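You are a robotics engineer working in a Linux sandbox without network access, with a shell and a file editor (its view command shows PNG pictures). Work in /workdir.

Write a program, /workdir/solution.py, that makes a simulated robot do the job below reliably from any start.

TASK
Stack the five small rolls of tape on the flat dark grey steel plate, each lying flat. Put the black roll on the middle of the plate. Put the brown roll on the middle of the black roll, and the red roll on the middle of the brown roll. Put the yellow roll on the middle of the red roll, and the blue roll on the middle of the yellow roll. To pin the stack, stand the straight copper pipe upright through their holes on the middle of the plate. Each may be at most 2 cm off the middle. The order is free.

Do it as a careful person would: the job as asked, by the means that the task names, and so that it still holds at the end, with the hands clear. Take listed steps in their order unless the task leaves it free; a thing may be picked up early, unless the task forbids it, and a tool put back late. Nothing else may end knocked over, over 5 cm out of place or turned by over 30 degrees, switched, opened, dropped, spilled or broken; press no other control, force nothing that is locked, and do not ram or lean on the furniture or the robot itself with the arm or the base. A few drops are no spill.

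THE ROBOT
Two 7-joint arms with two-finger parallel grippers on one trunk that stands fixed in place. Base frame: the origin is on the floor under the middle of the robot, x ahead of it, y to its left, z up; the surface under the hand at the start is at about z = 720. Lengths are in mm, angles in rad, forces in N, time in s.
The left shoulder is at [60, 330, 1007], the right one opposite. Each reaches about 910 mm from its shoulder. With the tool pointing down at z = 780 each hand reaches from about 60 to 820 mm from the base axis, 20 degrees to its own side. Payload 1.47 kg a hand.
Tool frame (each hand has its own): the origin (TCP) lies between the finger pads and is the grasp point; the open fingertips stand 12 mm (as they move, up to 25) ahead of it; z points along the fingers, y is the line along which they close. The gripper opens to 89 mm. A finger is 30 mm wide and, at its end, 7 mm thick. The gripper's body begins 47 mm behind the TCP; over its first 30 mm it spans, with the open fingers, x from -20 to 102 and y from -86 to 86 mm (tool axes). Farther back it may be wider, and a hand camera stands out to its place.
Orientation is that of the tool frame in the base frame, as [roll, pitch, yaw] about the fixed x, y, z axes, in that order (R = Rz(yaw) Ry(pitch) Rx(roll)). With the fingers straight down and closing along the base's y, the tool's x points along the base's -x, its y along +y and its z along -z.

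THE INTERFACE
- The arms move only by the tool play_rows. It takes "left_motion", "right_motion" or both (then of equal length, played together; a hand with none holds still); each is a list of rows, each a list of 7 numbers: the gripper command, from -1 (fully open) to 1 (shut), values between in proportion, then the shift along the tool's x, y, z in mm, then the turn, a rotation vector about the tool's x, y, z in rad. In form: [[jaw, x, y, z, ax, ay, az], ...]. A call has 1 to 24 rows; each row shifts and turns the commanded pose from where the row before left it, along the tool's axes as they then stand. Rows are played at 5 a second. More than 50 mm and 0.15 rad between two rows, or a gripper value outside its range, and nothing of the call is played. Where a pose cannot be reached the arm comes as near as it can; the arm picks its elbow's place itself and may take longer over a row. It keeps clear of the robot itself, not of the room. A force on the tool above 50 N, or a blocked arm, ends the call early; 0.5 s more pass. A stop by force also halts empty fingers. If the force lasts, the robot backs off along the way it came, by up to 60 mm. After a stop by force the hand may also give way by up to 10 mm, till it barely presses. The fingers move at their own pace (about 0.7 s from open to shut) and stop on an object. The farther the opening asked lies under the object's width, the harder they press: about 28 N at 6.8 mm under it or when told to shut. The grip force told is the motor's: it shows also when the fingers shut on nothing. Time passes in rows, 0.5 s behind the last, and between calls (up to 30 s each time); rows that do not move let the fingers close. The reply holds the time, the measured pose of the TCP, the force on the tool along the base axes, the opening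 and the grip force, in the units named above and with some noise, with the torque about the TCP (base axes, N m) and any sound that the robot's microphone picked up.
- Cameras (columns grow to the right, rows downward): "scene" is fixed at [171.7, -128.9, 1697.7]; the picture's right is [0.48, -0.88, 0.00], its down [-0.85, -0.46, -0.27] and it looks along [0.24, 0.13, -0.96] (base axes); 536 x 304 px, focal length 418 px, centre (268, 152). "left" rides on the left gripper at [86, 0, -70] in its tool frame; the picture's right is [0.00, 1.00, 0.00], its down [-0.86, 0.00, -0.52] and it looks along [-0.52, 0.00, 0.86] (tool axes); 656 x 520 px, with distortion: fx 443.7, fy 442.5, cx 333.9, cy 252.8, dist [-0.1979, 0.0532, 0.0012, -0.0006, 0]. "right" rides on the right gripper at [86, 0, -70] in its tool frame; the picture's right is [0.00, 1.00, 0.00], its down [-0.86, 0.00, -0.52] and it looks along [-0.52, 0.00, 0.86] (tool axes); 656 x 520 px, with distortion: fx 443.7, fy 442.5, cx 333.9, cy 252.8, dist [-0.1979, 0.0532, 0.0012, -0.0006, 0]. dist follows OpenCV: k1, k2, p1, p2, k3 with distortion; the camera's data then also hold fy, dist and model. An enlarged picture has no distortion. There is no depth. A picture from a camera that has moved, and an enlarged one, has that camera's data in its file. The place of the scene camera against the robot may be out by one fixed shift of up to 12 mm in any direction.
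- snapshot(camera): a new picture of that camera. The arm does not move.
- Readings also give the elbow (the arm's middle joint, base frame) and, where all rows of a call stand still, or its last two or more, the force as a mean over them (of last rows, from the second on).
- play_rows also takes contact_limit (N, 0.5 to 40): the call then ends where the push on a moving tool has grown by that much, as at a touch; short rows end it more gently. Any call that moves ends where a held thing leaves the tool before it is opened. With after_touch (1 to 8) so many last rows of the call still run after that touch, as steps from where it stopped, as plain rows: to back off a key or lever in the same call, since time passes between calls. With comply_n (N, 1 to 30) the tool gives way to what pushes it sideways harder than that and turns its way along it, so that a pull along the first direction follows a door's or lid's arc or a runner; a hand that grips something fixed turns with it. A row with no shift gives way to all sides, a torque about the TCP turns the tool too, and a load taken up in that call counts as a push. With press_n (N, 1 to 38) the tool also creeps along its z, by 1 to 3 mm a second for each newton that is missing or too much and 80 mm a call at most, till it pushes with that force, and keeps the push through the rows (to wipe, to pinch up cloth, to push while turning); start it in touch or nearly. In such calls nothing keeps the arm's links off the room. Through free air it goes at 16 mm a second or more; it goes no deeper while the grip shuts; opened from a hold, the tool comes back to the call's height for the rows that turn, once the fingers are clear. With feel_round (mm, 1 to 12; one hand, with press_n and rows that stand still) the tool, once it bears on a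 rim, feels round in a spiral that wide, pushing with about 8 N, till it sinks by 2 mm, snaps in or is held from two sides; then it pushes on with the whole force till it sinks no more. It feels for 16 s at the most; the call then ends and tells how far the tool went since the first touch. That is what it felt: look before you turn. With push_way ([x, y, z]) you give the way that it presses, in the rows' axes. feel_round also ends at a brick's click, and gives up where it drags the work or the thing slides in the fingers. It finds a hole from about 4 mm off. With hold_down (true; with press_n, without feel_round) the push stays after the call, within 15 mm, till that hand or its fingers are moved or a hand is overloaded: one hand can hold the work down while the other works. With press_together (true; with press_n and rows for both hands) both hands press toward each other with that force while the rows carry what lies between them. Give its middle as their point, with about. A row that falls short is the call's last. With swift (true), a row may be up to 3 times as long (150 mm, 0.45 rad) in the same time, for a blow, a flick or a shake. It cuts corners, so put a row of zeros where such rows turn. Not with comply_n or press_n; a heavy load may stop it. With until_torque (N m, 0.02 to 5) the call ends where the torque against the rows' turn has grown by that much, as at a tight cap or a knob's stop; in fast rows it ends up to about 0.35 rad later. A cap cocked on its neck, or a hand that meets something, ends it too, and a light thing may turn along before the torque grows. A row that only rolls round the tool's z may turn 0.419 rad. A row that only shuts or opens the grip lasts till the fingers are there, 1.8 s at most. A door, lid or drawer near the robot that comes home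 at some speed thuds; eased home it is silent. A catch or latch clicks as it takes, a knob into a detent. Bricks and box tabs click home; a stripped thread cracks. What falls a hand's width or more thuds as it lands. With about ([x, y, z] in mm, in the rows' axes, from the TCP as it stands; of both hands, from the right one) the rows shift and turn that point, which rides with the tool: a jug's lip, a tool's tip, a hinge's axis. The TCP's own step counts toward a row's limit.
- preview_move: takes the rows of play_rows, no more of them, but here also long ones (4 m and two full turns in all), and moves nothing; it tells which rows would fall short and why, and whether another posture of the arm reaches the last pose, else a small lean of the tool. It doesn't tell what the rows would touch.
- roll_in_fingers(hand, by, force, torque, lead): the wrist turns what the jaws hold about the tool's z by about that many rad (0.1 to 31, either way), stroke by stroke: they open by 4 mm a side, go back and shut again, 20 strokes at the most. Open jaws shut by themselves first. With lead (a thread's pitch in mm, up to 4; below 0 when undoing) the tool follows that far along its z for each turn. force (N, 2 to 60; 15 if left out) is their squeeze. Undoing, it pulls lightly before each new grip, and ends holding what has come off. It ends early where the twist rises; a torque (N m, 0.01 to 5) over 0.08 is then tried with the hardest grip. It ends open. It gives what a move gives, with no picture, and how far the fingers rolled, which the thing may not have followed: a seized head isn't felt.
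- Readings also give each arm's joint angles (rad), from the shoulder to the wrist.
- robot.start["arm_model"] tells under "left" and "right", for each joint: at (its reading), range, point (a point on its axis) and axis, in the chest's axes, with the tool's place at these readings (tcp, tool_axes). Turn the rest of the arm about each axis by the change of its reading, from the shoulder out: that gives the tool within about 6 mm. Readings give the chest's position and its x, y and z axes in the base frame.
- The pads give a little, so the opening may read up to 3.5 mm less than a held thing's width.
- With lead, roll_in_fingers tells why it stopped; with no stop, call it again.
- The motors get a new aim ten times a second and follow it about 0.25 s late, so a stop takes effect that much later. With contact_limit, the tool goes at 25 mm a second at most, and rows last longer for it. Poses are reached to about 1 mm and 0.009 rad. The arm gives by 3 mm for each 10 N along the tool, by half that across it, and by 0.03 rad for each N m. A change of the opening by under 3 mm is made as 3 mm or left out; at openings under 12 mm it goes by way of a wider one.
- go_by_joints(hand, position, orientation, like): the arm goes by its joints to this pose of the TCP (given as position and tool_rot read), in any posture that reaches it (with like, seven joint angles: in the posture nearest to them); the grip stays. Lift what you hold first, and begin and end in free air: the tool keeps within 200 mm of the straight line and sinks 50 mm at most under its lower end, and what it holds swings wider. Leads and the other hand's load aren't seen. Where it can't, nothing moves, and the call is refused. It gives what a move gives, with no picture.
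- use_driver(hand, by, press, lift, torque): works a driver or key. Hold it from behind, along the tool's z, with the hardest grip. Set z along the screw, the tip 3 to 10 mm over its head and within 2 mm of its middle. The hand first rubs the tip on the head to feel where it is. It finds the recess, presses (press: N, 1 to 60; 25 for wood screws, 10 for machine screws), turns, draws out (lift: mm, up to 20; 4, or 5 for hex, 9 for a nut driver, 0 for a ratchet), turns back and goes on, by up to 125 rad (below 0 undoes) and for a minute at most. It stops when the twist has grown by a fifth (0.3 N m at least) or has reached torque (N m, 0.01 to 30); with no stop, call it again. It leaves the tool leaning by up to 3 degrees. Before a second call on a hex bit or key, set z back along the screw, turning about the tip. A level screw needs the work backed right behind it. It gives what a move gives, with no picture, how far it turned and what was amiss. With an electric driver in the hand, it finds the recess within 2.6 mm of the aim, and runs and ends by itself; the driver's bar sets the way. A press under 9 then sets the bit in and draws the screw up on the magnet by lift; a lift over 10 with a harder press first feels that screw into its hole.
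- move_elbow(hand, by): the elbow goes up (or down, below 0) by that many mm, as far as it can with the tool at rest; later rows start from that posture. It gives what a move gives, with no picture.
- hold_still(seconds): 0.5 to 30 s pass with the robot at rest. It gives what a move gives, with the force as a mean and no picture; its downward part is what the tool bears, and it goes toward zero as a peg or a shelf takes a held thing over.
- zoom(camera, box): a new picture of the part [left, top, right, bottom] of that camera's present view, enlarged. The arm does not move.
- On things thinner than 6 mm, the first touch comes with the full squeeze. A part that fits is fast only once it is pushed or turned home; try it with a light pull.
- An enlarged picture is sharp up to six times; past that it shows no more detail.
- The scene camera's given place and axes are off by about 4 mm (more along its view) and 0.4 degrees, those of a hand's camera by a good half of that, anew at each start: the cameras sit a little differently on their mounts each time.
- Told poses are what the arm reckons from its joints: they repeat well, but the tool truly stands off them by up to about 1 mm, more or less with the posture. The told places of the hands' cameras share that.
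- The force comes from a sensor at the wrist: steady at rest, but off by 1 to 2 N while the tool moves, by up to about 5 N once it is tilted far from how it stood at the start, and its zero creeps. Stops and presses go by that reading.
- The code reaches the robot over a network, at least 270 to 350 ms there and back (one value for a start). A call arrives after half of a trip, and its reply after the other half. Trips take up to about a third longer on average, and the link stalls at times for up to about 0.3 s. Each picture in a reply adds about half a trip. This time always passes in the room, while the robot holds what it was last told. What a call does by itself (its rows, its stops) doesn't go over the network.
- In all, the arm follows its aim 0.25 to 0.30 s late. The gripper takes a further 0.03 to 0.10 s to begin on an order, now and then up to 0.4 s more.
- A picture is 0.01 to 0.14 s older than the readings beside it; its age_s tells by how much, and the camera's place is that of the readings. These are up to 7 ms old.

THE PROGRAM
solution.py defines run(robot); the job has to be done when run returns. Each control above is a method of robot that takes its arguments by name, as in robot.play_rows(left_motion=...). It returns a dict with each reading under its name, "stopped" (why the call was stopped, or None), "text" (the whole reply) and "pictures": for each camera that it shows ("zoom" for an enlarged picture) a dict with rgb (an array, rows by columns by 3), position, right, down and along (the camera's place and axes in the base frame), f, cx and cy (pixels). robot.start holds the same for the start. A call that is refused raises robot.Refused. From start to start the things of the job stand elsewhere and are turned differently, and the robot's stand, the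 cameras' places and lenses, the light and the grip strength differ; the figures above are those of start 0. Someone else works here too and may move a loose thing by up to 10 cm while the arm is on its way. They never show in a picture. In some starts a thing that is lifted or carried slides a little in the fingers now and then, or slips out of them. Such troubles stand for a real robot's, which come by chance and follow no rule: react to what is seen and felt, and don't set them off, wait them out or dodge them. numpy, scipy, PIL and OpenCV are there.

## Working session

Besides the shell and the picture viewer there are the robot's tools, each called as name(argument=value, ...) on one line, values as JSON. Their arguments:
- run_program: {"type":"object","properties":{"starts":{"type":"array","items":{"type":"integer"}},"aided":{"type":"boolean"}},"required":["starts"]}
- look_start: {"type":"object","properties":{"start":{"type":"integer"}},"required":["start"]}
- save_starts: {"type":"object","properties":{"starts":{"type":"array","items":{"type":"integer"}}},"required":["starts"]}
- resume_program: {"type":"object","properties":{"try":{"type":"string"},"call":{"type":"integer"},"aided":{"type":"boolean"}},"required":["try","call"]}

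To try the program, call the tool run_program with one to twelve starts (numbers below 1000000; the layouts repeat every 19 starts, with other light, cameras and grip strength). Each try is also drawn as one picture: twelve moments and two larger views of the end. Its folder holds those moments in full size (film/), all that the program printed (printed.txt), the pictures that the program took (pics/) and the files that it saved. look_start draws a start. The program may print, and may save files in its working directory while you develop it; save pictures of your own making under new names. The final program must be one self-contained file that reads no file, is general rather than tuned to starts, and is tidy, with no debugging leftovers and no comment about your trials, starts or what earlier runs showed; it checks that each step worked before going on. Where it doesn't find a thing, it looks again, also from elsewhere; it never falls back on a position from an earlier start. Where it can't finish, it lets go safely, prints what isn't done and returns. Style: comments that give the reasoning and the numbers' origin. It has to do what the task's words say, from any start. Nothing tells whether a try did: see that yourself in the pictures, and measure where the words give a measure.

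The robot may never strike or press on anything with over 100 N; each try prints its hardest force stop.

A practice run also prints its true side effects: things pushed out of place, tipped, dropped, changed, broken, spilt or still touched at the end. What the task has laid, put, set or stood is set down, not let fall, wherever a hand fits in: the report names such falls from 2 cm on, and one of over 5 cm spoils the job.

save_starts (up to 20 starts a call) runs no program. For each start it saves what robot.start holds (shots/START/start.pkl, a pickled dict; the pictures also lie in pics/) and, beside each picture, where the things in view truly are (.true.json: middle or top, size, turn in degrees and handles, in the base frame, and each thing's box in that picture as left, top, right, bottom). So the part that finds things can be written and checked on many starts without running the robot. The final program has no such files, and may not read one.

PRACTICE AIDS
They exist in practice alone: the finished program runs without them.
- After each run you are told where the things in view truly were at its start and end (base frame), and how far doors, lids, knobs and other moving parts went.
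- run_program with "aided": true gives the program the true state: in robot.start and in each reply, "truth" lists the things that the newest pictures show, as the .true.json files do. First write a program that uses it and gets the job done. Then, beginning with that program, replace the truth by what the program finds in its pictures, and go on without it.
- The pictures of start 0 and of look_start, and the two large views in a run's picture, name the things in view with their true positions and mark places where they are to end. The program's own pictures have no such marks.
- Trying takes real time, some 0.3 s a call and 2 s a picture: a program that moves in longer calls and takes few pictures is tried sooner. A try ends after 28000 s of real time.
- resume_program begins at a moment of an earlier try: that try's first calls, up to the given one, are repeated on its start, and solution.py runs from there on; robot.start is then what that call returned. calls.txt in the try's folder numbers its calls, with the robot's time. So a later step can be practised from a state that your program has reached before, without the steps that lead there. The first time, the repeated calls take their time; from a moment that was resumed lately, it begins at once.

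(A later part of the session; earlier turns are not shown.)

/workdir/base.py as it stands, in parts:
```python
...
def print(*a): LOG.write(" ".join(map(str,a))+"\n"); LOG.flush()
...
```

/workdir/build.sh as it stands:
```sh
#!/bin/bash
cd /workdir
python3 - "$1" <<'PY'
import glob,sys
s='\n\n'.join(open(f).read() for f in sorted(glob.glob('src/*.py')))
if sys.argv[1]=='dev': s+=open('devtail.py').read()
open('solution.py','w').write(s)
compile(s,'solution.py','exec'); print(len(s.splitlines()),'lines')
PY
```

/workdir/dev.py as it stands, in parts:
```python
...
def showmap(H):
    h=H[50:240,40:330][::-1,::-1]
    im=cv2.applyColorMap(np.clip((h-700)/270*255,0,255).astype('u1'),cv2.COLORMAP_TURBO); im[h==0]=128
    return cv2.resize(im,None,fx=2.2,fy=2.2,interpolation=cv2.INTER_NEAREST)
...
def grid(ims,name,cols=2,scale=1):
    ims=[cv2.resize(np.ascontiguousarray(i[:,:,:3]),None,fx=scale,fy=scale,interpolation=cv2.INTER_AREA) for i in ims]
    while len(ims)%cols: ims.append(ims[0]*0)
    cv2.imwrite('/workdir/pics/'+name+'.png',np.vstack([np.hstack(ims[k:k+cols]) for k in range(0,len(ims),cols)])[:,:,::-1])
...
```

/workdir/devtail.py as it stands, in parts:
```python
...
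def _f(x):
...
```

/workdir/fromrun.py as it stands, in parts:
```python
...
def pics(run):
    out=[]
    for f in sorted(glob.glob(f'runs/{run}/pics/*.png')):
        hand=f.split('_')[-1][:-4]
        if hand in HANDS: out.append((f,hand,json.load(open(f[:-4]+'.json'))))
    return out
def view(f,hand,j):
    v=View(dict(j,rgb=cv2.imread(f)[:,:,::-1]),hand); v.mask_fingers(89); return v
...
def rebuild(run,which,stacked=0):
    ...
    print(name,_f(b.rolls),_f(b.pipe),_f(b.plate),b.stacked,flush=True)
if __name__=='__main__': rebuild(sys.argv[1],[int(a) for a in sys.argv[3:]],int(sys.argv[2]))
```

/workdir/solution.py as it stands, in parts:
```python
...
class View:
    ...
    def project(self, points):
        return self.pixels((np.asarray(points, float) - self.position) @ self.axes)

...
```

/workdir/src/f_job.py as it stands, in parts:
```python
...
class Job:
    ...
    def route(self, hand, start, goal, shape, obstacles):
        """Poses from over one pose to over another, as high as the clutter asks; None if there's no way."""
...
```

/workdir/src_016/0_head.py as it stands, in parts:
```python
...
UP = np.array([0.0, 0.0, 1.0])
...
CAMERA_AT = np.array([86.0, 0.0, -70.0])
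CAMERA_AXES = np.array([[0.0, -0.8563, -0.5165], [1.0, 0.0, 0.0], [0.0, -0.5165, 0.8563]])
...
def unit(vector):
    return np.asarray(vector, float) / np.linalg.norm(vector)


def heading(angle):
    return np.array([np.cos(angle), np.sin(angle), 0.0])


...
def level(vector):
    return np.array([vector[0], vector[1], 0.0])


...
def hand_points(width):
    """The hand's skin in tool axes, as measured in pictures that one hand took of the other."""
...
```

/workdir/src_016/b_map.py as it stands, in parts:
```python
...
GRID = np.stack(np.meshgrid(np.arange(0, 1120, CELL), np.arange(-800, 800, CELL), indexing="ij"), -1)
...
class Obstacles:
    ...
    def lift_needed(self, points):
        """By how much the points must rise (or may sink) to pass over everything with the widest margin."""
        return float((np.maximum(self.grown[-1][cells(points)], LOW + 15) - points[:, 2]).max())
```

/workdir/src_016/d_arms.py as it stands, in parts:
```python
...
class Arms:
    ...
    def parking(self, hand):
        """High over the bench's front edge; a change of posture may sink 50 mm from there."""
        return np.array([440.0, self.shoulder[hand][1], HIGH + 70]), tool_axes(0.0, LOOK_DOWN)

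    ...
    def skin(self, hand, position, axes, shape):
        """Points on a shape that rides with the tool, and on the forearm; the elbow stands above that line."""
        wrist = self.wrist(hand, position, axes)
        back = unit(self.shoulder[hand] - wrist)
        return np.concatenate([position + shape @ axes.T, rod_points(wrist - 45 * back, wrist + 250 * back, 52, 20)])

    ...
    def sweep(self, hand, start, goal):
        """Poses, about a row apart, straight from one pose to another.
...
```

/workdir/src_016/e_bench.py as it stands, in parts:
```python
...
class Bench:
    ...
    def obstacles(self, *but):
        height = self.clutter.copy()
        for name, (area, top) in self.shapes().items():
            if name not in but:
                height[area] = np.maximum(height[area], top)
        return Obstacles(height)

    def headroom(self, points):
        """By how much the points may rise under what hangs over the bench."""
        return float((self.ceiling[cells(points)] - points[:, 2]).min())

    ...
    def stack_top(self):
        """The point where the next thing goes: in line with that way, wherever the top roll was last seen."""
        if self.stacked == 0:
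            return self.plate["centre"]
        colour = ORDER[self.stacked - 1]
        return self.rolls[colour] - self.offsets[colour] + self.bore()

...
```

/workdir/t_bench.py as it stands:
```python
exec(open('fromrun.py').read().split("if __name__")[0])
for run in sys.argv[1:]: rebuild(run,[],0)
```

```bash
cd /workdir && for s in 0 8 12 519; do echo == $s; grep -E "sight_roll|measure_held_roll" runs/026_start$s/dbg.txt | sed -E 's/axis:\[[^]]*\], //; s/radius:[0-9.]+, //' | cut -c1-170 | head -$([ $s = 0 ] && echo 26 || echo 0); grep sight_roll runs/026_start$s/dbg.txt | grep -o "support:[0-9.]*" | tr '\n' ' '; echo; done; grep -E " ! |STOP call.*left the|survey|plan_pin|take_pipe" runs/026_start12/dbg.txt | cut -c1-420; wc -l /tmp/monte77.txt; grep FAIL /tmp/monte77.txt
```

```text
== 0
  123 sight_roll (., black) -> {centre:[343.8, -350.5, 738.2], excess:-0.13, support:1.00, colour:black} TRUE [345.0, -350.0, 729.0] 0
  133 measure_held_roll (.) -> 1.91 mid [-2.2, -1.0, 6.7] tilt 0.73 world [542.8, -121.1, 766.7] (TRUE, [545.0, -120.0, 768.0], 0) w 57.20
  139 measure_held_roll (.) -> 0.67 mid [-1.6, -0.6, 6.6] tilt 1.28 world [597.5, -91.1, 746.5] (TRUE, [600.0, -90.0, 747.0], 0) w 57.20
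  145 sight_roll (., black) -> {centre:[598.4, -90.2, 750.2], excess:-0.09, support:1.00, colour:black} TRUE [600.0, -90.0, 741.0] 0
  159 sight_roll (., brown) -> {centre:[552.3, 166.5, 738.2], excess:-0.08, support:1.00, colour:brown} TRUE [553.0, 167.0, 729.0] 0
  168 sight_roll (., black) -> {centre:[598.8, -90.4, 750.2], excess:-0.07, support:0.99, colour:black} TRUE [600.0, -90.0, 741.0] 0
  168 measure_held_roll (.) -> 0.75 mid [-3.3, -0.2, 8.7] tilt 0.81 world [540.4, -112.8, 779.2] (TRUE, [542.0, -113.0, 780.0], 1) w 57.20
  173 measure_held_roll (.) -> 0.18 mid [-3.4, -0.1, 8.6] tilt 0.88 world [599.3, -90.4, 764.1] (TRUE, [600.0, -90.0, 765.0], 0) w 57.20
  179 sight_roll (., brown) -> {centre:[599.4, -89.9, 768.4], excess:-0.05, support:0.99, colour:brown} TRUE [601.0, -89.0, 759.0] 0
  188 sight_roll (., red) -> {centre:[461.6, -227.4, 738.2], excess:-0.11, support:1.00, colour:red} TRUE [463.0, -227.0, 729.0] 0
  196 sight_roll (., brown) -> {centre:[599.8, -89.9, 768.4], excess:-0.01, support:1.00, colour:brown} TRUE [601.0, -89.0, 759.0] 0
  196 measure_held_roll (.) -> 0.46 mid [-0.3, -0.6, 7.9] tilt 0.36 world [541.2, -111.2, 798.2] (TRUE, [542.0, -111.0, 798.0], 0) w 57.60
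  200 measure_held_roll (.) -> 0.20 mid [-0.4, -0.4, 7.8] tilt 0.35 world [599.8, -89.9, 782.3] (TRUE, [601.0, -90.0, 782.0], 0) w 57.60
  206 sight_roll (., red) -> {centre:[599.7, -89.8, 786.6], excess:-0.03, support:1.00, colour:red} TRUE [601.0, -90.0, 778.0] 0
  217 sight_roll (., yellow) -> {centre:[364.3, 151.6, 738.2], excess:-0.09, support:1.00, colour:yellow} TRUE [365.0, 152.0, 729.0] 0
  227 sight_roll (., red) -> {centre:[600.1, -89.8, 786.6], excess:-0.00, support:1.00, colour:red} TRUE [601.0, -90.0, 778.0] 0
  227 measure_held_roll (.) -> 0.96 mid [-3.6, -0.5, 9.2] tilt 0.33 world [540.1, -112.5, 816.8] (TRUE, [541.0, -112.0, 817.0], 0) w 57.20
  231 measure_held_roll (.) -> 0.38 mid [-3.9, -0.5, 9.2] tilt 1.21 world [599.7, -90.3, 800.6] (TRUE, [601.0, -90.0, 801.0], 0) w 57.20
  238 sight_roll (., yellow) -> {centre:[600.5, -89.7, 804.8], excess:-0.06, support:0.99, colour:yellow} TRUE [602.0, -89.0, 796.0] 0
  249 sight_roll (., blue) -> {centre:[358.2, -244.0, 738.2], excess:-0.17, support:1.00, colour:blue} TRUE [359.0, -244.0, 729.0] 0
  258 sight_roll (., yellow) -> {centre:[600.8, -90.0, 804.8], excess:-0.02, support:1.00, colour:yellow} TRUE [602.0, -89.0, 796.0] 0
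  258 measure_held_roll (.) -> 0.82 mid [-3.7, 0.6, 9.8] tilt 0.87 world [552.6, -50.0, 834.7] (TRUE, [553.0, -50.0, 835.0], 0) w 57.60
  262 measure_held_roll (.) -> 0.40 mid [-3.8, 0.3, 9.5] tilt 0.54 world [601.0, -89.9, 819.2] (TRUE, [602.0, -90.0, 819.0], 1) w 57.60
  268 sight_roll (., blue) -> {centre:[601.0, -90.6, 823.0], excess:0.05, support:1.00, colour:blue} TRUE [602.0, -90.0, 814.0] 0
support:1.00 support:1.00 support:1.00 support:0.99 support:0.99 support:1.00 support:1.00 support:1.00 support:1.00 support:1.00 support:0.99 support:1.00 support:1.00 support:1.00 
== 8
support:1.00 support:1.00 support:1.00 support:0.99 support:1.00 support:1.00 support:1.00 support:1.00 support:1.00 support:1.00 support:1.00 support:1.00 support:0.99 support:1.00 
== 12
support:0.99 support:1.00 support:1.00 support:1.00 support:1.00 support:1.00 support:1.00 support:1.00 support:0.99 support:0.99 support:0.94 support:1.00 support:0.99 support:1.00 
== 519
support:1.00 support:1.00 support:1.00 support:1.00 support:1.00 support:1.00 support:1.00 support:1.00 support:1.00 support:1.00 support:0.99 support:0.97 support:1.00 support:0.99 support:1.00 
   82 survey (0) -> None {black:[362.4, -327.0, 738.2], brown:[578.4, 179.8, 738.2], red:[457.3, -216.5, 738.2], yellow:[472.4, 161.2, 738.2], blue:[327.6, -162.3, 738.2]} {centre:[603.0, 3.4, 732.0], turn:3.04, score:3.90} {centre:[345.3, 67.6, 731.0], axis:[1.0, 0.0, 0.0]} 0 {} front 676.00 {left:[-0.38, -2.23, -0.54, -0.29, -0.08, 0.09, -0.31, 0.04], right:[-1.14, 0.46, -0.83, -0.14, 0.12, 0.14, -0.5, 0.16]}
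  292 plan_pin () -> ((right, ([380.2, 67.6, 841.1], az-180/lean15), [-1.0, -0.0, -0.0], -0.38, 55.77), az91/lean68, ([423.6, -1.2, 995.7], az1/lean77))
  311 take_pipe (right, ([380.2, 67.6, 841.1], az-180/lean15), [-1.0, -0.0, -0.0], -0.38, 55.77) -> True
   STOP call 165 stopped in row 4 (right hand): the held thing left the tool; the commanded 
 ! travel (right, [441.7, 71.5, 751.3], az180/lean-22) -> the pipe isn't held as it should be
  361 survey (1) -> None {blue:[606.3, 4.8, 823.0], black:[605.1, 4.8, 750.2], brown:[605.7, 5.6, 768.4], red:[606.5, 6.0, 786.6], yellow:[606.0, 7.0, 804.8]} {centre:[603.1, 3.9, 732.0], turn:3.04, score:3.90} {centre:[349.6, 136.5, 731.0], axis:[1.0, -0.0, 0.0]} 5 {} front 676.00 {left:[-1.36, -1.95, -2.95, -0.25, 0.02, 0.06, 0.29, 0.05], right:[-1.9, 1.1, -6.1, -0.0, 0.2, 0.1, 0.7, 0.2]}
  402 plan_pin () -> ((left, ([314.6, 136.6, 841.1], az-0/lean15), [1.0, -0.0, 0.0], -0.38, 55.77), az-1/lean68, ([602.8, -176.7, 995.7], az89/lean77))
  416 take_pipe (left, ([314.6, 136.6, 841.1], az-0/lean15), [1.0, -0.0, 0.0], -0.38, 55.77) -> True
   STOP call 217 stopped in row 4 (left hand): the held thing left the tool; the commanded p
 ! travel (left, [551.8, 138.2, 748.7], az-1/lean-22) -> the pipe isn't held as it should be
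  463 survey (2) -> None {blue:[606.4, 4.2, 823.0], black:[604.9, 3.7, 750.2], brown:[605.5, 4.5, 768.4], red:[606.4, 4.9, 786.6], yellow:[605.8, 5.9, 804.8]} {centre:[603.0, 2.8, 732.0], turn:3.04, score:3.90} {centre:[354.3, 128.0, 731.0], axis:[1.0, -0.06, 0.0]} 5 {} front 676.00 {left:[-1.36, -1.95, -2.95, -0.25, 0.02, 0.06, 0.29, 0.05], right:[-1.9, 1.1, -6.1, -0.0, 0.2, 0.1, 0.7, 0.2]}
  503 plan_pin () -> ((left, ([319.4, 130.0, 841.1], az-3/lean15), [1.0, -0.06, 0.0], -0.38, 55.77), az-1/lean68, ([602.7, -177.3, 995.7], az89/lean77))
  516 take_pipe (left, ([319.4, 130.0, 841.1], az-3/lean15), [1.0, -0.06, 0.0], -0.38, 55.77) -> True
470 /tmp/monte77.txt
6 5 [ -3. -78.] 172 720 -blue -yellow -red -brown -black FAIL no hand can get at the pipe 32
16 5 [-137.  109.] 1 720 -pipe -pipe -pipe FAIL pipe never plannable 14
16 5 [ 28. -79.] -4 720 -blue -yellow -red -brown -black FAIL no hand can get at the pipe 24
5 5 [  7. -67.] 180 720 -blue -yellow -red -brown -black FAIL no hand can get at the pipe 33
15 5 [ 49. -13.] -78 732 -blue -yellow -red -brown -black FAIL no hand can get at the pipe 24
4 5 [ -15. -170.] -117 720 FAIL no hand can get at the pipe 4
```

```bash
cd /workdir && ./build.sh final && awk 'length>120' solution.py; grep -n -i -E "truth|open\(|pickle|dbg|debug|start [0-9]|trial|earlier run|fixture|imwrite|TODO|sight_seat" solution.py; md5sum solution.py; cp -r src src_027
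```

```text
2000 lines
8387fafccc4e3ce9aaad267b5548cd5e  solution.py
```

run_program(starts=[600,601,602,603,604,605,606,607,608,609], aided=false)

```text
start 600: the program ran to its end; ended at 358 s after 176 calls; force stops 0; side effects: none; picture: runs/027_start600/film.png
truly, at the start (base frame, mm): insulating tape middle [391.0, -277.0, 729.0], turned 60.0 degrees; steel wall plate middle [668.0, -9.0, 726.0], turned 78.0 degrees; insulating tape middle [712.0, 175.0, 729.0], turned -170.0 degrees; insulating tape middle [510.0, -233.0, 729.0], turned 15.0 degrees; insulating tape middle [485.0, 138.0, 729.0], turned 21.0 degrees; insulating tape middle [525.0, -136.0, 729.0], turned 174.0 degrees; copper joint middle [393.0, 70.0, 731.0], turned -90.0 degrees; additive bottle middle [539.0, -381.0, 805.0], turned -132.0 degrees; additive bottle middle [449.0, -471.0, 805.0], turned -132.0 degrees; flux tin middle [710.0, -280.0, 835.0], turned -130.0 degrees; large brass nipple middle [420.0, 245.0, 745.0], turned -30.0 degrees; large brass nipple middle [400.0, 290.0, 745.0], turned -50.0 degrees; medium brass nipple middle [480.0, 270.0, 740.0], turned 10.0 degrees; large waste socket middle [570.0, 270.0, 768.0], turned -152.0 degrees; medium brass nipple middle [460.0, 320.0, 740.0], turned -10.0 degrees; large brass nipple middle [390.0, 335.0, 745.0], turned -70.0 degrees
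truly, at the end (base frame, mm): insulating tape middle [669.0, -7.0, 741.0], turned 80.0 degrees; steel wall plate middle [668.0, -9.0, 726.0], turned 78.0 degrees; insulating tape middle [670.0, -7.0, 759.0], turned -160.0 degrees; insulating tape middle [670.0, -7.0, 777.0], turned 36.0 degrees; insulating tape middle [671.0, -8.0, 796.0], turned -19.0 degrees; insulating tape middle [671.0, -8.0, 814.0], turned 164.0 degrees; copper joint middle [669.0, -8.0, 792.0], turned 163.0 degrees; additive bottle middle [539.0, -381.0, 805.0], turned -132.0 degrees; additive bottle middle [449.0, -471.0, 805.0], turned -132.0 degrees; large brass nipple middle [390.0, 335.0, 745.0], turned -70.0 degrees; large brass nipple middle [400.0, 290.0, 745.0], turned -50.0 degrees; medium brass nipple middle [460.0, 320.0, 740.0], turned -10.0 degrees; large waste socket middle [570.0, 270.0, 768.0], turned -152.0 degrees; paper tape middle [650.0, 430.0, 831.0], turned -152.0 degrees; medium brass nipple middle [400.0, 375.0, 740.0], turned -90.0 degrees; large brass nipple middle [420.0, 245.0, 745.0], turned -30.0 degrees
Done: five rolls stacked and pinned.

start 601: the program ran to its end; ended at 354 s after 174 calls; force stops 0; side effects: none; picture: runs/027_start601/film.png
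truly, at the start (base frame, mm): insulating tape middle [362.0, -327.0, 729.0], turned -134.0 degrees; steel wall plate middle [603.0, 5.0, 726.0], turned -7.0 degrees; insulating tape middle [578.0, 182.0, 729.0], turned -32.0 degrees; insulating tape middle [457.0, -216.0, 729.0], turned -13.0 degrees; insulating tape middle [472.0, 163.0, 729.0], turned 71.0 degrees; insulating tape middle [327.0, -162.0, 729.0], turned 153.0 degrees; copper joint middle [343.0, 70.0, 731.0], turned -90.0 degrees; large waste socket middle [520.0, 270.0, 768.0], turned -152.0 degrees; medium brass nipple middle [430.0, 270.0, 740.0], turned 10.0 degrees; large brass nipple middle [370.0, 245.0, 745.0], turned -30.0 degrees; additive bottle middle [489.0, -381.0, 805.0], turned -132.0 degrees; medium brass nipple middle [410.0, 320.0, 740.0], turned -10.0 degrees; large brass nipple middle [350.0, 290.0, 745.0], turned -50.0 degrees; paper tape middle [600.0, 430.0, 831.0], turned -152.0 degrees; small carton middle [600.0, 427.0, 808.0], turned -140.0 degrees; flux tin middle [660.0, -280.0, 835.0], turned -130.0 degrees
truly, at the end (base frame, mm): insulating tape middle [604.0, 5.0, 741.0], turned -124.0 degrees; steel wall plate middle [603.0, 5.0, 726.0], turned -7.0 degrees; insulating tape middle [605.0, 6.0, 759.0], turned -71.0 degrees; insulating tape middle [605.0, 6.0, 777.0], turned -2.0 degrees; insulating tape middle [605.0, 6.0, 796.0], turned 52.0 degrees; insulating tape middle [606.0, 6.0, 814.0], turned 179.0 degrees; copper joint middle [606.0, 7.0, 792.0], turned -179.0 degrees; additive bottle middle [489.0, -381.0, 805.0], turned -132.0 degrees; paper tape middle [600.0, 430.0, 831.0], turned -152.0 degrees; additive bottle middle [399.0, -471.0, 805.0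], turned -132.0 degrees; large waste socket middle [520.0, 270.0, 768.0], turned -152.0 degrees; small carton middle [600.0, 427.0, 808.0], turned -140.0 degrees; flux tin middle [660.0, -280.0, 835.0], turned -130.0 degrees; medium brass nipple middle [410.0, 320.0, 740.0], turned -10.0 degrees; medium brass nipple middle [430.0, 270.0, 740.0], turned 10.0 degrees; large brass nipple middle [350.0, 290.0, 745.0], turned -50.0 degrees
Done: five rolls stacked and pinned.

start 602: the program ran to its end; ended at 336 s after 175 calls; force stops 0; side effects: none; picture: runs/027_start602/film.png
truly, at the start (base frame, mm): insulating tape middle [382.0, -335.0, 729.0], turned 13.0 degrees; steel wall plate middle [644.0, -75.0, 726.0], turned -13.0 degrees; insulating tape middle [665.0, 192.0, 729.0], turned -36.0 degrees; insulating tape middle [550.0, -230.0, 729.0], turned -158.0 degrees; insulating tape middle [541.0, 146.0, 729.0], turned 53.0 degrees; insulating tape middle [429.0, -242.0, 729.0], turned -66.0 degrees; copper joint middle [393.0, 70.0, 731.0], turned -90.0 degrees; additive bottle middle [539.0, -381.0, 805.0], turned -132.0 degrees; large waste socket middle [570.0, 270.0, 768.0], turned -152.0 degrees; additive bottle middle [449.0, -471.0, 805.0], turned -132.0 degrees; paper tape middle [650.0, 430.0, 831.0], turned -152.0 degrees; medium brass nipple middle [480.0, 270.0, 740.0], turned 10.0 degrees; small carton middle [650.0, 427.0, 808.0], turned -140.0 degrees; gas cartridge middle [830.0, 180.0, 822.0], turned -120.0 degrees; flux tin middle [710.0, -280.0, 835.0], turned -130.0 degrees; small carton middle [650.0, 430.0, 782.0], turned -144.0 degrees
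truly, at the end (base frame, mm): insulating tape middle [645.0, -75.0, 741.0], turned 33.0 degrees; steel wall plate middle [644.0, -75.0, 726.0], turned -13.0 degrees; insulating tape middle [646.0, -76.0, 759.0], turned -76.0 degrees; insulating tape middle [646.0, -76.0, 777.0], turned -138.0 degrees; insulating tape middle [646.0, -76.0, 796.0], turned 23.0 degrees; insulating tape middle [646.0, -76.0, 814.0], turned -57.0 degrees; copper joint middle [644.0, -78.0, 792.0], turned 158.0 degrees; additive bottle middle [539.0, -381.0, 805.0], turned -132.0 degrees; additive bottle middle [449.0, -471.0, 805.0], turned -132.0 degrees; large brass nipple middle [390.0, 335.0, 745.0], turned -70.0 degrees; large brass nipple middle [400.0, 290.0, 745.0], turned -50.0 degrees; medium brass nipple middle [460.0, 320.0, 740.0], turned -10.0 degrees; large waste socket middle [570.0, 270.0, 768.0], turned -152.0 degrees; medium brass nipple middle [400.0, 375.0, 740.0], turned -90.0 degrees; large brass nipple middle [420.0, 245.0, 745.0], turned -30.0 degrees; paper tape middle [650.0, 430.0, 831.0], turned -152.0 degrees
Done: five rolls stacked and pinned.

start 603: the program ran to its end; ended at 339 s after 168 calls; force stops 0; side effects: none; picture: runs/027_start603/film.png
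truly, at the start (base frame, mm): insulating tape middle [341.0, -283.0, 729.0], turned -63.0 degrees; steel wall plate middle [580.0, -45.0, 726.0], turned -90.0 degrees; insulating tape middle [641.0, 148.0, 729.0], turned -126.0 degrees; insulating tape middle [471.0, -192.0, 729.0], turned -109.0 degrees; insulating tape middle [456.0, 169.0, 729.0], turned 122.0 degrees; insulating tape middle [332.0, -195.0, 729.0], turned 10.0 degrees; copper joint middle [343.0, 70.0, 731.0], turned -90.0 degrees; flux tin middle [660.0, -280.0, 835.0], turned -130.0 degrees; gas cartridge middle [780.0, 180.0, 822.0], turned -120.0 degrees; additive bottle middle [489.0, -381.0, 805.0], turned -132.0 degrees; large waste socket middle [520.0, 270.0, 768.0], turned -152.0 degrees; spray can middle [660.0, -505.0, 840.0], turned -135.0 degrees; small carton middle [660.0, -283.0, 760.0], turned -110.0 degrees; paper tape middle [600.0, 430.0, 831.0], turned -152.0 degrees; additive bottle middle [399.0, -471.0, 805.0], turned -132.0 degrees; small carton middle [600.0, 427.0, 808.0], turned -140.0 degrees
truly, at the end (base frame, mm): insulating tape middle [581.0, -46.0, 741.0], turned -22.0 degrees; steel wall plate middle [580.0, -45.0, 726.0], turned -90.0 degrees; insulating tape middle [582.0, -47.0, 759.0], turned -146.0 degrees; insulating tape middle [582.0, -46.0, 777.0], turned -99.0 degrees; insulating tape middle [583.0, -46.0, 796.0], turned 92.0 degrees; insulating tape middle [583.0, -46.0, 814.0], turned 30.0 degrees; copper joint middle [583.0, -45.0, 792.0], turned 179.0 degrees; additive bottle middle [489.0, -381.0, 805.0], turned -132.0 degrees; paper tape middle [600.0, 430.0, 831.0], turned -152.0 degrees; additive bottle middle [399.0, -471.0, 805.0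], turned -132.0 degrees; large waste socket middle [520.0, 270.0, 768.0], turned -152.0 degrees; small carton middle [600.0, 427.0, 808.0], turned -140.0 degrees; flux tin middle [660.0, -280.0, 835.0], turned -130.0 degrees; medium brass nipple middle [410.0, 320.0, 740.0], turned -10.0 degrees; medium brass nipple middle [430.0, 270.0, 740.0], turned 10.0 degrees; large brass nipple middle [350.0, 290.0, 745.0], turned -50.0 degrees
Done: five rolls stacked and pinned.

start 604: the program ran to its end; ended at 361 s after 174 calls; force stops 0; side effects: none; picture: runs/027_start604/film.png
truly, at the start (base frame, mm): insulating tape middle [437.0, -303.0, 729.0], turned -91.0 degrees; steel wall plate middle [693.0, -76.0, 726.0], turned 152.0 degrees; insulating tape middle [655.0, 73.0, 729.0], turned 172.0 degrees; insulating tape middle [551.0, -195.0, 729.0], turned -3.0 degrees; insulating tape middle [663.0, 179.0, 729.0], turned 39.0 degrees; insulating tape middle [444.0, -214.0, 729.0], turned -40.0 degrees; copper joint middle [443.0, 70.0, 731.0], turned -90.0 degrees; large waste socket middle [620.0, 270.0, 768.0], turned -152.0 degrees; duct tape middle [530.0, -20.0, 743.0], turned -125.0 degrees; large brass nipple middle [470.0, 245.0, 745.0], turned -30.0 degrees; medium brass nipple middle [530.0, 270.0, 740.0], turned 10.0 degrees; additive bottle middle [589.0, -381.0, 805.0], turned -132.0 degrees; additive bottle middle [499.0, -471.0, 805.0], turned -132.0 degrees; large brass nipple middle [450.0, 290.0, 745.0], turned -50.0 degrees; medium brass nipple middle [510.0, 320.0, 740.0], turned -10.0 degrees; brass elbow middle [445.0, -70.0, 735.0], turned -134.0 degrees
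truly, at the end (base frame, mm): insulating tape middle [694.0, -76.0, 741.0], turned -118.0 degrees; steel wall plate middle [693.0, -76.0, 726.0], turned 152.0 degrees; insulating tape middle [695.0, -77.0, 759.0], turned 152.0 degrees; insulating tape middle [696.0, -76.0, 777.0], turned -3.0 degrees; insulating tape middle [695.0, -78.0, 796.0], turned -42.0 degrees; insulating tape middle [695.0, -77.0, 814.0], turned -40.0 degrees; copper joint middle [695.0, -75.0, 792.0], turned 145.0 degrees; additive bottle middle [499.0, -471.0, 805.0], turned -132.0 degrees; additive bottle middle [589.0, -381.0, 805.0], turned -132.0 degrees; large brass nipple middle [440.0, 335.0, 745.0], turned -70.0 degrees; large brass nipple middle [450.0, 290.0, 745.0], turned -50.0 degrees; medium brass nipple middle [450.0, 375.0, 740.0], turned -90.0 degrees; large brass nipple middle [470.0, 245.0, 745.0], turned -30.0 degrees; medium brass nipple middle [510.0, 320.0, 740.0], turned -10.0 degrees; medium brass nipple middle [530.0, 270.0, 740.0], turned 10.0 degrees; large waste socket middle [620.0, 270.0, 768.0], turned -152.0 degrees
Done: five rolls stacked and pinned.

start 605: the program ran to its end; ended at 332 s after 165 calls; force stops 0; side effects: none; picture: runs/027_start605/film.png
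truly, at the start (base frame, mm): insulating tape middle [440.0, -293.0, 729.0], turned 164.0 degrees; steel wall plate middle [701.0, -42.0, 726.0], turned -12.0 degrees; insulating tape middle [514.0, 165.0, 729.0], turned -80.0 degrees; insulating tape middle [638.0, -213.0, 729.0], turned -156.0 degrees; insulating tape middle [611.0, 121.0, 729.0], turned -26.0 degrees; insulating tape middle [499.0, -179.0, 729.0], turned 5.0 degrees; copper joint middle [443.0, 70.0, 731.0], turned -90.0 degrees; additive bottle middle [589.0, -381.0, 805.0], turned -132.0 degrees; flux tin middle [760.0, -280.0, 835.0], turned -130.0 degrees; additive bottle middle [499.0, -471.0, 805.0], turned -132.0 degrees; small carton middle [760.0, -283.0, 760.0], turned -110.0 degrees; large brass nipple middle [470.0, 245.0, 745.0], turned -30.0 degrees; spray can middle [760.0, -505.0, 840.0], turned -135.0 degrees; duct tape middle [530.0, -20.0, 743.0], turned -125.0 degrees; large brass nipple middle [450.0, 290.0, 745.0], turned -50.0 degrees; brass elbow middle [445.0, -70.0, 735.0], turned -134.0 degrees
truly, at the end (base frame, mm): insulating tape middle [701.0, -43.0, 741.0], turned 176.0 degrees; steel wall plate middle [701.0, -42.0, 726.0], turned -12.0 degrees; insulating tape middle [703.0, -45.0, 759.0], turned -80.0 degrees; insulating tape middle [703.0, -44.0, 777.0], turned -146.0 degrees; insulating tape middle [704.0, -45.0, 796.0], turned -44.0 degrees; insulating tape middle [704.0, -44.0, 814.0], turned 5.0 degrees; copper joint middle [703.0, -43.0, 792.0], turned 173.0 degrees; additive bottle middle [499.0, -471.0, 805.0], turned -132.0 degrees; additive bottle middle [589.0, -381.0, 805.0], turned -132.0 degrees; large brass nipple middle [440.0, 335.0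, 745.0], turned -70.0 degrees; large brass nipple middle [450.0, 290.0, 745.0], turned -50.0 degrees; medium brass nipple middle [450.0, 375.0, 740.0], turned -90.0 degrees; large brass nipple middle [470.0, 245.0, 745.0], turned -30.0 degrees; medium brass nipple middle [510.0, 320.0, 740.0], turned -10.0 degrees; medium brass nipple middle [530.0, 270.0, 740.0], turned 10.0 degrees; large waste socket middle [620.0, 270.0, 768.0], turned -152.0 degrees
Done: five rolls stacked and pinned.

start 606: the program ran to its end; ended at 450 s after 221 calls; force stops 0; side effects: none; picture: runs/027_start606/film.png
truly, at the start (base frame, mm): insulating tape middle [467.0, -309.0, 729.0], turned 122.0 degrees; steel wall plate middle [696.0, -40.0, 726.0], turned -102.0 degrees; insulating tape middle [751.0, 153.0, 729.0], turned 141.0 degrees; insulating tape middle [587.0, -224.0, 729.0], turned -170.0 degrees; insulating tape middle [518.0, 142.0, 729.0], turned -65.0 degrees; insulating tape middle [455.0, -161.0, 729.0], turned -95.0 degrees; copper joint middle [443.0, 70.0, 731.0], turned -90.0 degrees; large brass nipple middle [470.0, 245.0, 745.0], turned -30.0 degrees; large brass nipple middle [450.0, 290.0, 745.0], turned -50.0 degrees; medium brass nipple middle [530.0, 270.0, 740.0], turned 10.0 degrees; large brass nipple middle [440.0, 335.0, 745.0], turned -70.0 degrees; medium brass nipple middle [510.0, 320.0, 740.0], turned -10.0 degrees; large waste socket middle [620.0, 270.0, 768.0], turned -152.0 degrees; brass elbow middle [445.0, -70.0, 735.0], turned -134.0 degrees; medium brass nipple middle [450.0, 375.0, 740.0], turned -90.0 degrees; duct tape middle [530.0, -20.0, 743.0], turned -125.0 degrees
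truly, at the end (base frame, mm): insulating tape middle [696.0, -39.0, 741.0], turned 142.0 degrees; steel wall plate middle [696.0, -40.0, 726.0], turned -102.0 degrees; insulating tape middle [697.0, -39.0, 759.0], turned 122.0 degrees; insulating tape middle [698.0, -39.0, 777.0], turned -141.0 degrees; insulating tape middle [698.0, -38.0, 796.0], turned -96.0 degrees; insulating tape middle [698.0, -39.0, 814.0], turned -105.0 degrees; copper joint middle [699.0, -37.0, 792.0], turned 64.0 degrees; additive bottle middle [499.0, -471.0, 805.0], turned -132.0 degrees; additive bottle middle [589.0, -381.0, 805.0], turned -132.0 degrees; large brass nipple middle [440.0, 335.0, 745.0], turned -70.0 degrees; large brass nipple middle [450.0, 290.0, 745.0], turned -50.0 degrees; medium brass nipple middle [450.0, 375.0, 740.0], turned -90.0 degrees; large brass nipple middle [470.0, 245.0, 745.0], turned -30.0 degrees; medium brass nipple middle [510.0, 320.0, 740.0], turned -10.0 degrees; medium brass nipple middle [530.0, 270.0, 740.0], turned 10.0 degrees; large waste socket middle [620.0, 270.0, 768.0], turned -152.0 degrees
Setback: the pipe isn't held as it should be
Done: five rolls stacked and pinned.

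start 607: the program ran to its end; ended at 345 s after 164 calls; force stops 0; side effects: none; picture: runs/027_start607/film.png
truly, at the start (base frame, mm): insulating tape middle [379.0, -251.0, 729.0], turned -51.0 degrees; steel wall plate middle [666.0, -26.0, 726.0], turned 90.0 degrees; insulating tape middle [628.0, 88.0, 729.0], turned -2.0 degrees; insulating tape middle [530.0, -190.0, 729.0], turned 142.0 degrees; insulating tape middle [408.0, 151.0, 729.0], turned -25.0 degrees; insulating tape middle [395.0, -160.0, 729.0], turned 16.0 degrees; copper joint middle [393.0, 70.0, 731.0], turned -90.0 degrees; large brass nipple middle [420.0, 245.0, 745.0], turned -30.0 degrees; large brass nipple middle [400.0, 290.0, 745.0], turned -50.0 degrees; medium brass nipple middle [480.0, 270.0, 740.0], turned 10.0 degrees; large waste socket middle [570.0, 270.0, 768.0], turned -152.0 degrees; additive bottle middle [539.0, -381.0, 805.0], turned -132.0 degrees; brass elbow middle [395.0, -70.0, 735.0], turned -134.0 degrees; medium brass nipple middle [460.0, 320.0, 740.0], turned -10.0 degrees; large brass nipple middle [390.0, 335.0, 745.0], turned -70.0 degrees; duct tape middle [480.0, -20.0, 743.0], turned -125.0 degrees
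truly, at the end (base frame, mm): insulating tape middle [667.0, -26.0, 741.0], turned -20.0 degrees; steel wall plate middle [666.0, -26.0, 726.0], turned 90.0 degrees; insulating tape middle [668.0, -27.0, 759.0], turned 48.0 degrees; insulating tape middle [669.0, -26.0, 777.0], turned 152.0 degrees; insulating tape middle [669.0, -25.0, 796.0], turned -45.0 degrees; insulating tape middle [669.0, -25.0, 814.0], turned 13.0 degrees; copper joint middle [667.0, -26.0, 792.0], turned 169.0 degrees; additive bottle middle [539.0, -381.0, 805.0], turned -132.0 degrees; additive bottle middle [449.0, -471.0, 805.0], turned -132.0 degrees; large brass nipple middle [390.0, 335.0, 745.0], turned -70.0 degrees; large brass nipple middle [400.0, 290.0, 745.0], turned -50.0 degrees; medium brass nipple middle [460.0, 320.0, 740.0], turned -10.0 degrees; large waste socket middle [570.0, 270.0, 768.0], turned -152.0 degrees; medium brass nipple middle [400.0, 375.0, 740.0], turned -90.0 degrees; large brass nipple middle [420.0, 245.0, 745.0], turned -30.0 degrees; paper tape middle [650.0, 430.0, 831.0], turned -152.0 degrees
Done: five rolls stacked and pinned.

start 608: the program ran to its end; ended at 554 s after 269 calls; force stops 0; side effects: none; picture: runs/027_start608/film.png
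truly, at the start (base frame, mm): insulating tape middle [345.0, -350.0, 729.0], turned -143.0 degrees; steel wall plate middle [598.0, -90.0, 726.0], turned -74.0 degrees; insulating tape middle [553.0, 167.0, 729.0], turned -8.0 degrees; insulating tape middle [463.0, -227.0, 729.0], turned 51.0 degrees; insulating tape middle [365.0, 152.0, 729.0], turned 51.0 degrees; insulating tape middle [359.0, -244.0, 729.0], turned 145.0 degrees; copper joint middle [343.0, 70.0, 731.0], turned -90.0 degrees; additive bottle middle [489.0, -381.0, 805.0], turned -132.0 degrees; large waste socket middle [520.0, 270.0, 768.0], turned -152.0 degrees; additive bottle middle [399.0, -471.0, 805.0], turned -132.0 degrees; gas cartridge middle [780.0, 180.0, 822.0], turned -120.0 degrees; flux tin middle [660.0, -280.0, 835.0], turned -130.0 degrees; spray can middle [660.0, -505.0, 840.0], turned -135.0 degrees; medium brass nipple middle [430.0, 270.0, 740.0], turned 10.0 degrees; duct tape middle [430.0, -20.0, 743.0], turned -125.0 degrees; large brass nipple middle [370.0, 245.0, 745.0], turned -30.0 degrees
truly, at the end (base frame, mm): insulating tape middle [599.0, -89.0, 741.0], turned -165.0 degrees; steel wall plate middle [598.0, -90.0, 726.0], turned -74.0 degrees; insulating tape middle [600.0, -90.0, 759.0], turned -32.0 degrees; insulating tape middle [601.0, -90.0, 777.0], turned 70.0 degrees; insulating tape middle [601.0, -90.0, 796.0], turned 41.0 degrees; insulating tape middle [601.0, -89.0, 814.0], turned 165.0 degrees; copper joint middle [601.0, -91.0, 792.0], turned -8.0 degrees; additive bottle middle [489.0, -381.0, 805.0], turned -132.0 degrees; paper tape middle [600.0, 430.0, 831.0], turned -152.0 degrees; additive bottle middle [399.0, -471.0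, 805.0], turned -132.0 degrees; large waste socket middle [520.0, 270.0, 768.0], turned -152.0 degrees; small carton middle [600.0, 427.0, 808.0], turned -140.0 degrees; flux tin middle [660.0, -280.0, 835.0], turned -130.0 degrees; medium brass nipple middle [410.0, 320.0, 740.0], turned -10.0 degrees; medium brass nipple middle [430.0, 270.0, 740.0], turned 10.0 degrees; large brass nipple middle [350.0, 290.0, 745.0], turned -50.0 degrees
Setback: the right hand can't get back to its parking place
Setback: the brown roll isn't held as it should be
Done: five rolls stacked and pinned.

start 609: the program ran to its end; ended at 361 s after 173 calls; force stops 0; side effects: none; picture: runs/027_start609/film.png
truly, at the start (base frame, mm): insulating tape middle [404.0, -304.0, 729.0], turned 12.0 degrees; steel wall plate middle [658.0, -6.0, 726.0], turned -83.0 degrees; insulating tape middle [606.0, 146.0, 729.0], turned 170.0 degrees; insulating tape middle [588.0, -194.0, 729.0], turned -161.0 degrees; insulating tape middle [530.0, 92.0, 729.0], turned -92.0 degrees; insulating tape middle [446.0, -175.0, 729.0], turned 106.0 degrees; copper joint middle [393.0, 70.0, 731.0], turned -90.0 degrees; flux tin middle [710.0, -280.0, 835.0], turned -130.0 degrees; additive bottle middle [539.0, -381.0, 805.0], turned -132.0 degrees; small carton middle [710.0, -283.0, 760.0], turned -110.0 degrees; large brass nipple middle [420.0, 245.0, 745.0], turned -30.0 degrees; additive bottle middle [449.0, -471.0, 805.0], turned -132.0 degrees; duct tape middle [480.0, -20.0, 743.0], turned -125.0 degrees; medium brass nipple middle [480.0, 270.0, 740.0], turned 10.0 degrees; large waste socket middle [570.0, 270.0, 768.0], turned -152.0 degrees; large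 brass nipple middle [400.0, 290.0, 745.0], turned -50.0 degrees
truly, at the end (base frame, mm): insulating tape middle [660.0, -6.0, 741.0], turned 54.0 degrees; steel wall plate middle [658.0, -6.0, 726.0], turned -83.0 degrees; insulating tape middle [660.0, -6.0, 759.0], turned 160.0 degrees; insulating tape middle [660.0, -6.0, 777.0], turned -131.0 degrees; insulating tape middle [661.0, -6.0, 796.0], turned -102.0 degrees; insulating tape middle [661.0, -5.0, 814.0], turned 115.0 degrees; copper joint middle [659.0, -6.0, 792.0], turned 162.0 degrees; additive bottle middle [539.0, -381.0, 805.0], turned -132.0 degrees; additive bottle middle [449.0, -471.0, 805.0], turned -132.0 degrees; large brass nipple middle [390.0, 335.0, 745.0], turned -70.0 degrees; large brass nipple middle [400.0, 290.0, 745.0], turned -50.0 degrees; medium brass nipple middle [460.0, 320.0, 740.0], turned -10.0 degrees; large waste socket middle [570.0, 270.0, 768.0], turned -152.0 degrees; medium brass nipple middle [400.0, 375.0, 740.0], turned -90.0 degrees; large brass nipple middle [420.0, 245.0, 745.0], turned -30.0 degrees; medium brass nipple middle [480.0, 270.0, 740.0], turned 10.0 degrees
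Done: five rolls stacked and pinned.
```

```bash
cd /workdir && md5sum solution.py runs/027_start60*/solution.py | cut -c1-32 | sort | uniq -c; sed -n 56,100p runs/027_start608/calls.txt; python3 - <<'E'
exec(open('fromrun.py').read().split("if __name__")[0])
ims=[]
for s in range(600,610):
    f,hand,j=pics(f'027_start{s}')[-1]; v=view(f,hand,j)
    c=v.position+v.axes[:,2]*330
    u,w=v.project(c).astype(int); im=v.rgb[max(w-130,0):w+130,u-125:u+125].copy()
    if v.axes[2,1]>0: im=np.ascontiguousarray(im[::-1,::-1])
    im=(255*(im/255.)**0.75).astype('u1'); cv2.putText(im,str(s),(5,20),0,0.7,(0,255,0),2); ims.append(im)
grid(ims,'ends027',5,1.1)
E
```

```text
     11 8387fafccc4e3ce9aaad267b5548cd5e
56 84.8 s play_rows
57 85.2 s snapshot
58 85.7 s snapshot
59 87.6 s play_rows
60 88.0 s snapshot
61 88.6 s snapshot
62 90.5 s play_rows
63 90.8 s snapshot
64 91.4 s snapshot
65 122.5 s play_rows
66 124.3 s go_by_joints
67 127.6 s play_rows
68 129.3 s go_by_joints
69 134.0 s play_rows
70 134.4 s snapshot
71 135.9 s play_rows
72 138.9 s play_rows
73 140.8 s play_rows
74 144.7 s play_rows
75 145.1 s snapshot
76 148.0 s play_rows
77 149.3 s play_rows
78 149.7 s snapshot
79 152.6 s play_rows
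80 153.9 s play_rows
81 155.9 s play_rows
82 156.2 s snapshot
83 157.8 s play_rows
84 158.1 s snapshot
85 160.5 s play_rows
86 163.2 s play_rows
87 164.9 s play_rows
88 167.6 s play_rows
89 168.8 s play_rows
90 171.3 s play_rows
91 172.8 s play_rows
92 175.4 s play_rows
93 176.5 s play_rows
94 179.0 s play_rows
95 182.4 s play_rows
96 183.7 s go_by_joints
97 186.4 s play_rows
98 186.8 s snapshot
99 187.4 s snapshot
100 190.1 s play_rows
```

View /workdir/pics/ends027.png

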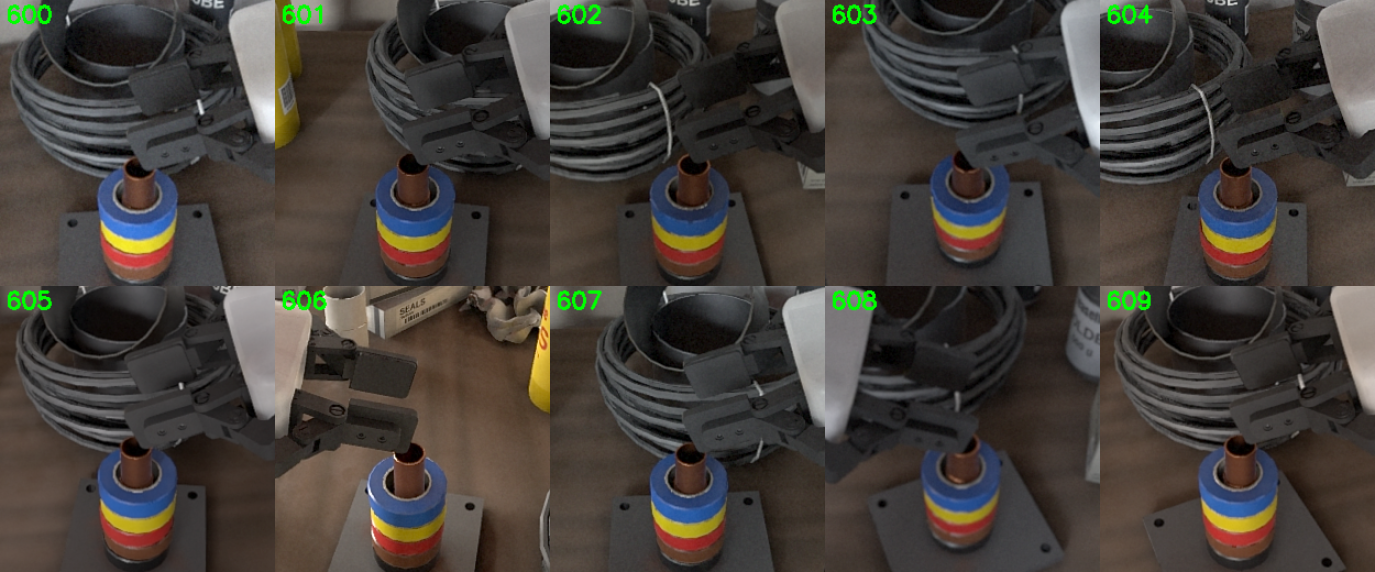

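View /workdir/runs/027_start608/film.png

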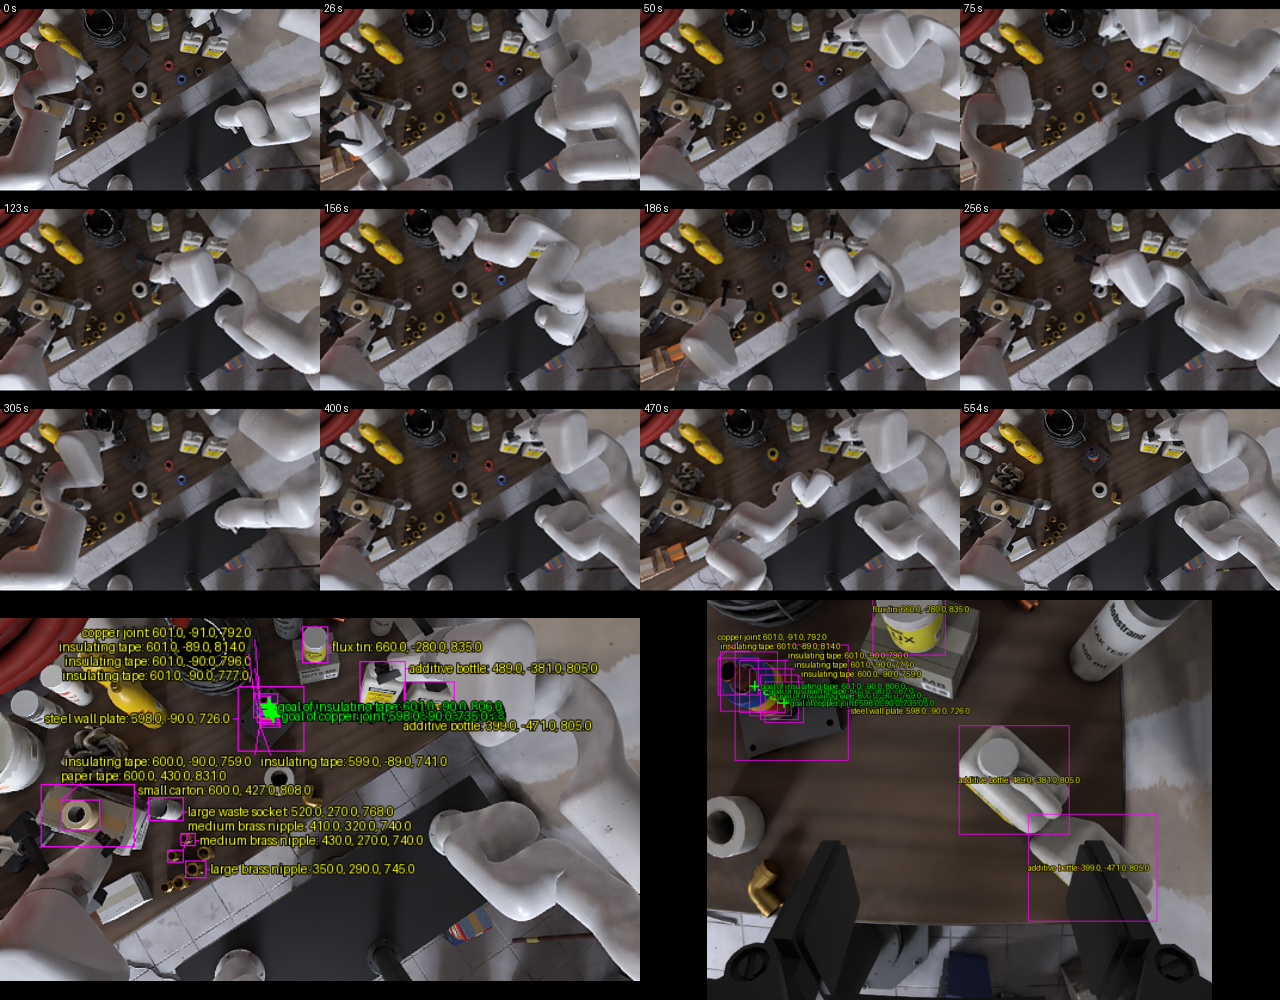

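```bash
cd /workdir && cat > t_608.py <<'E'
exec(open('fromrun.py').read().split("if __name__")[0])
run='027_start608'; job=rebuild(run,[],0); b=job.bench; arms=job.arms
P=[p for p in pics(run) if p[2]['position'][2]<1000 and p[1]=='right'][:5]
v=view(*P[-1]); print(P[-1][0],v.position)
axes=v.axes@CAMERA_AXES.T; pos=v.position-axes@CAMERA_AT; print(_f((pos,axes)))
b.rolls['black']=b.stack_top()+18.2*UP; ob=b.obstacles(); shape=hand_points(75); h='right'
for k in range(6):
    st=arms.sweep(h,(pos,axes),arms.parking(h)); arch=np.sin(np.linspace(0,np.pi,len(st)))
    print(k,_f(pos),'route',job.route(h,(pos,axes),arms.parking(h),shape,ob) is not None)
    if k in (0,4):
      for bow in (0,120):
        sk=[arms.skin(h,at-bow*s*heading(0),ax,shape) for (at,ax),s in zip(st,arch)]
        print('  bow',bow,'need',[round(ob.lift_needed(s)) for s in sk],'head',[round(min(b.headroom(s),999)) for s in sk])
    room=b.headroom(arms.skin(h,pos,axes,shape)); pos=pos+np.clip(room,0,30)*UP; pos=pos+40*unit(level(arms.shoulder[h]-pos))
print('ceiling front',GRID[...,0][b.ceiling<1180].min(),b.ceiling.min())
im=showmap(b.clutter); c=np.where(np.isfinite(b.ceiling),np.clip(b.ceiling-300,701,969),0)
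cv2.imwrite('pics/m608.png',np.hstack([im,showmap(c)]))
rebuild(run,[2],1)
E
cat > t_606.py <<'E'
exec(open('fromrun.py').read().split("if __name__")[0])
rebuild('027_start606',[1],5)
E
(timeout 560 python3 t_606.py > /tmp/o606.txt 2>&1 & timeout 560 python3 t_608.py > /tmp/o608.txt 2>&1; wait); cut -c1-330 /tmp/o608.txt /tmp/o606.txt
```

```text
027_start608_0 {black:[344.8, -349.1, 738.2], brown:[553.3, 166.7, 738.2], red:[462.8, -226.4, 738.2], yellow:[365.4, 151.8, 738.2], blue:[358.9, -243.2, 738.2]} {centre:[345.0, 69.6, 731.0], axis:[1.0, -0.0, 0.0]} {centre:[597.9, -89.7, 732.0], turn:1.85, score:3.92} 0
runs/027_start608/pics/102_right.png [672.8 -45.9 923. ]
([598.5, -89.1, 852.9], az30/lean0)
0 [598.5, -89.1, 852.9] route False
  bow 0 need [-65, -85, -107, -139, -159, -179, -135, -113, -124, -137, -172] head [55, 21, -7, -13, -34, -53, 54, 100, 999, 999, 999]
  bow 120 need [-65, -99, -119, -136, -157, -179, -199, -216, -230, -239, -172] head [55, 20, 10, 129, 133, 999, 999, 999, 999, 999, 999]
1 [562.0, -105.4, 882.9] route False
2 [525.5, -121.8, 893.7] route False
3 [489.0, -138.1, 893.7] route False
4 [452.5, -154.4, 905.6] route False
  bow 0 need [-128, -149, -170, -195, -214, -163, -153, -172] head [0, 92, 115, 96, 999, 999, 999, 999]
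  bow 120 need [-128, -152, -170, -193, -212, -220, -233, -172] head [0, 999, 999, 999, 999, 999, 999, 999]
5 [416.0, -170.8, 905.6] route True
ceiling front 672.0 1008.4668277958026
027_start608_2 {black:[599.4, -89.2, 750.2], brown:[551.7, 138.4, 738.2], red:[463.0, -226.7, 738.2], yellow:[365.4, 151.5, 738.2], blue:[359.0, -243.5, 738.2]} {centre:[345.1, 69.4, 731.0], axis:[1.0, 0.0, 0.0]} {centre:[597.9, -90.2, 732.0], turn:1.85, score:3.93} 1
027_start606_1 {blue:[698.2, -38.1, 823.0], black:[696.4, -39.6, 750.2], brown:[696.4, -39.6, 768.4], red:[696.4, -39.6, 786.6], yellow:[696.4, -39.6, 804.8]} {centre:[520.5, 109.3, 731.0], axis:[1.0, -0.02, 0.0]} {centre:[696.4, -39.6, 732.0], turn:1.36, score:3.93} 5
```

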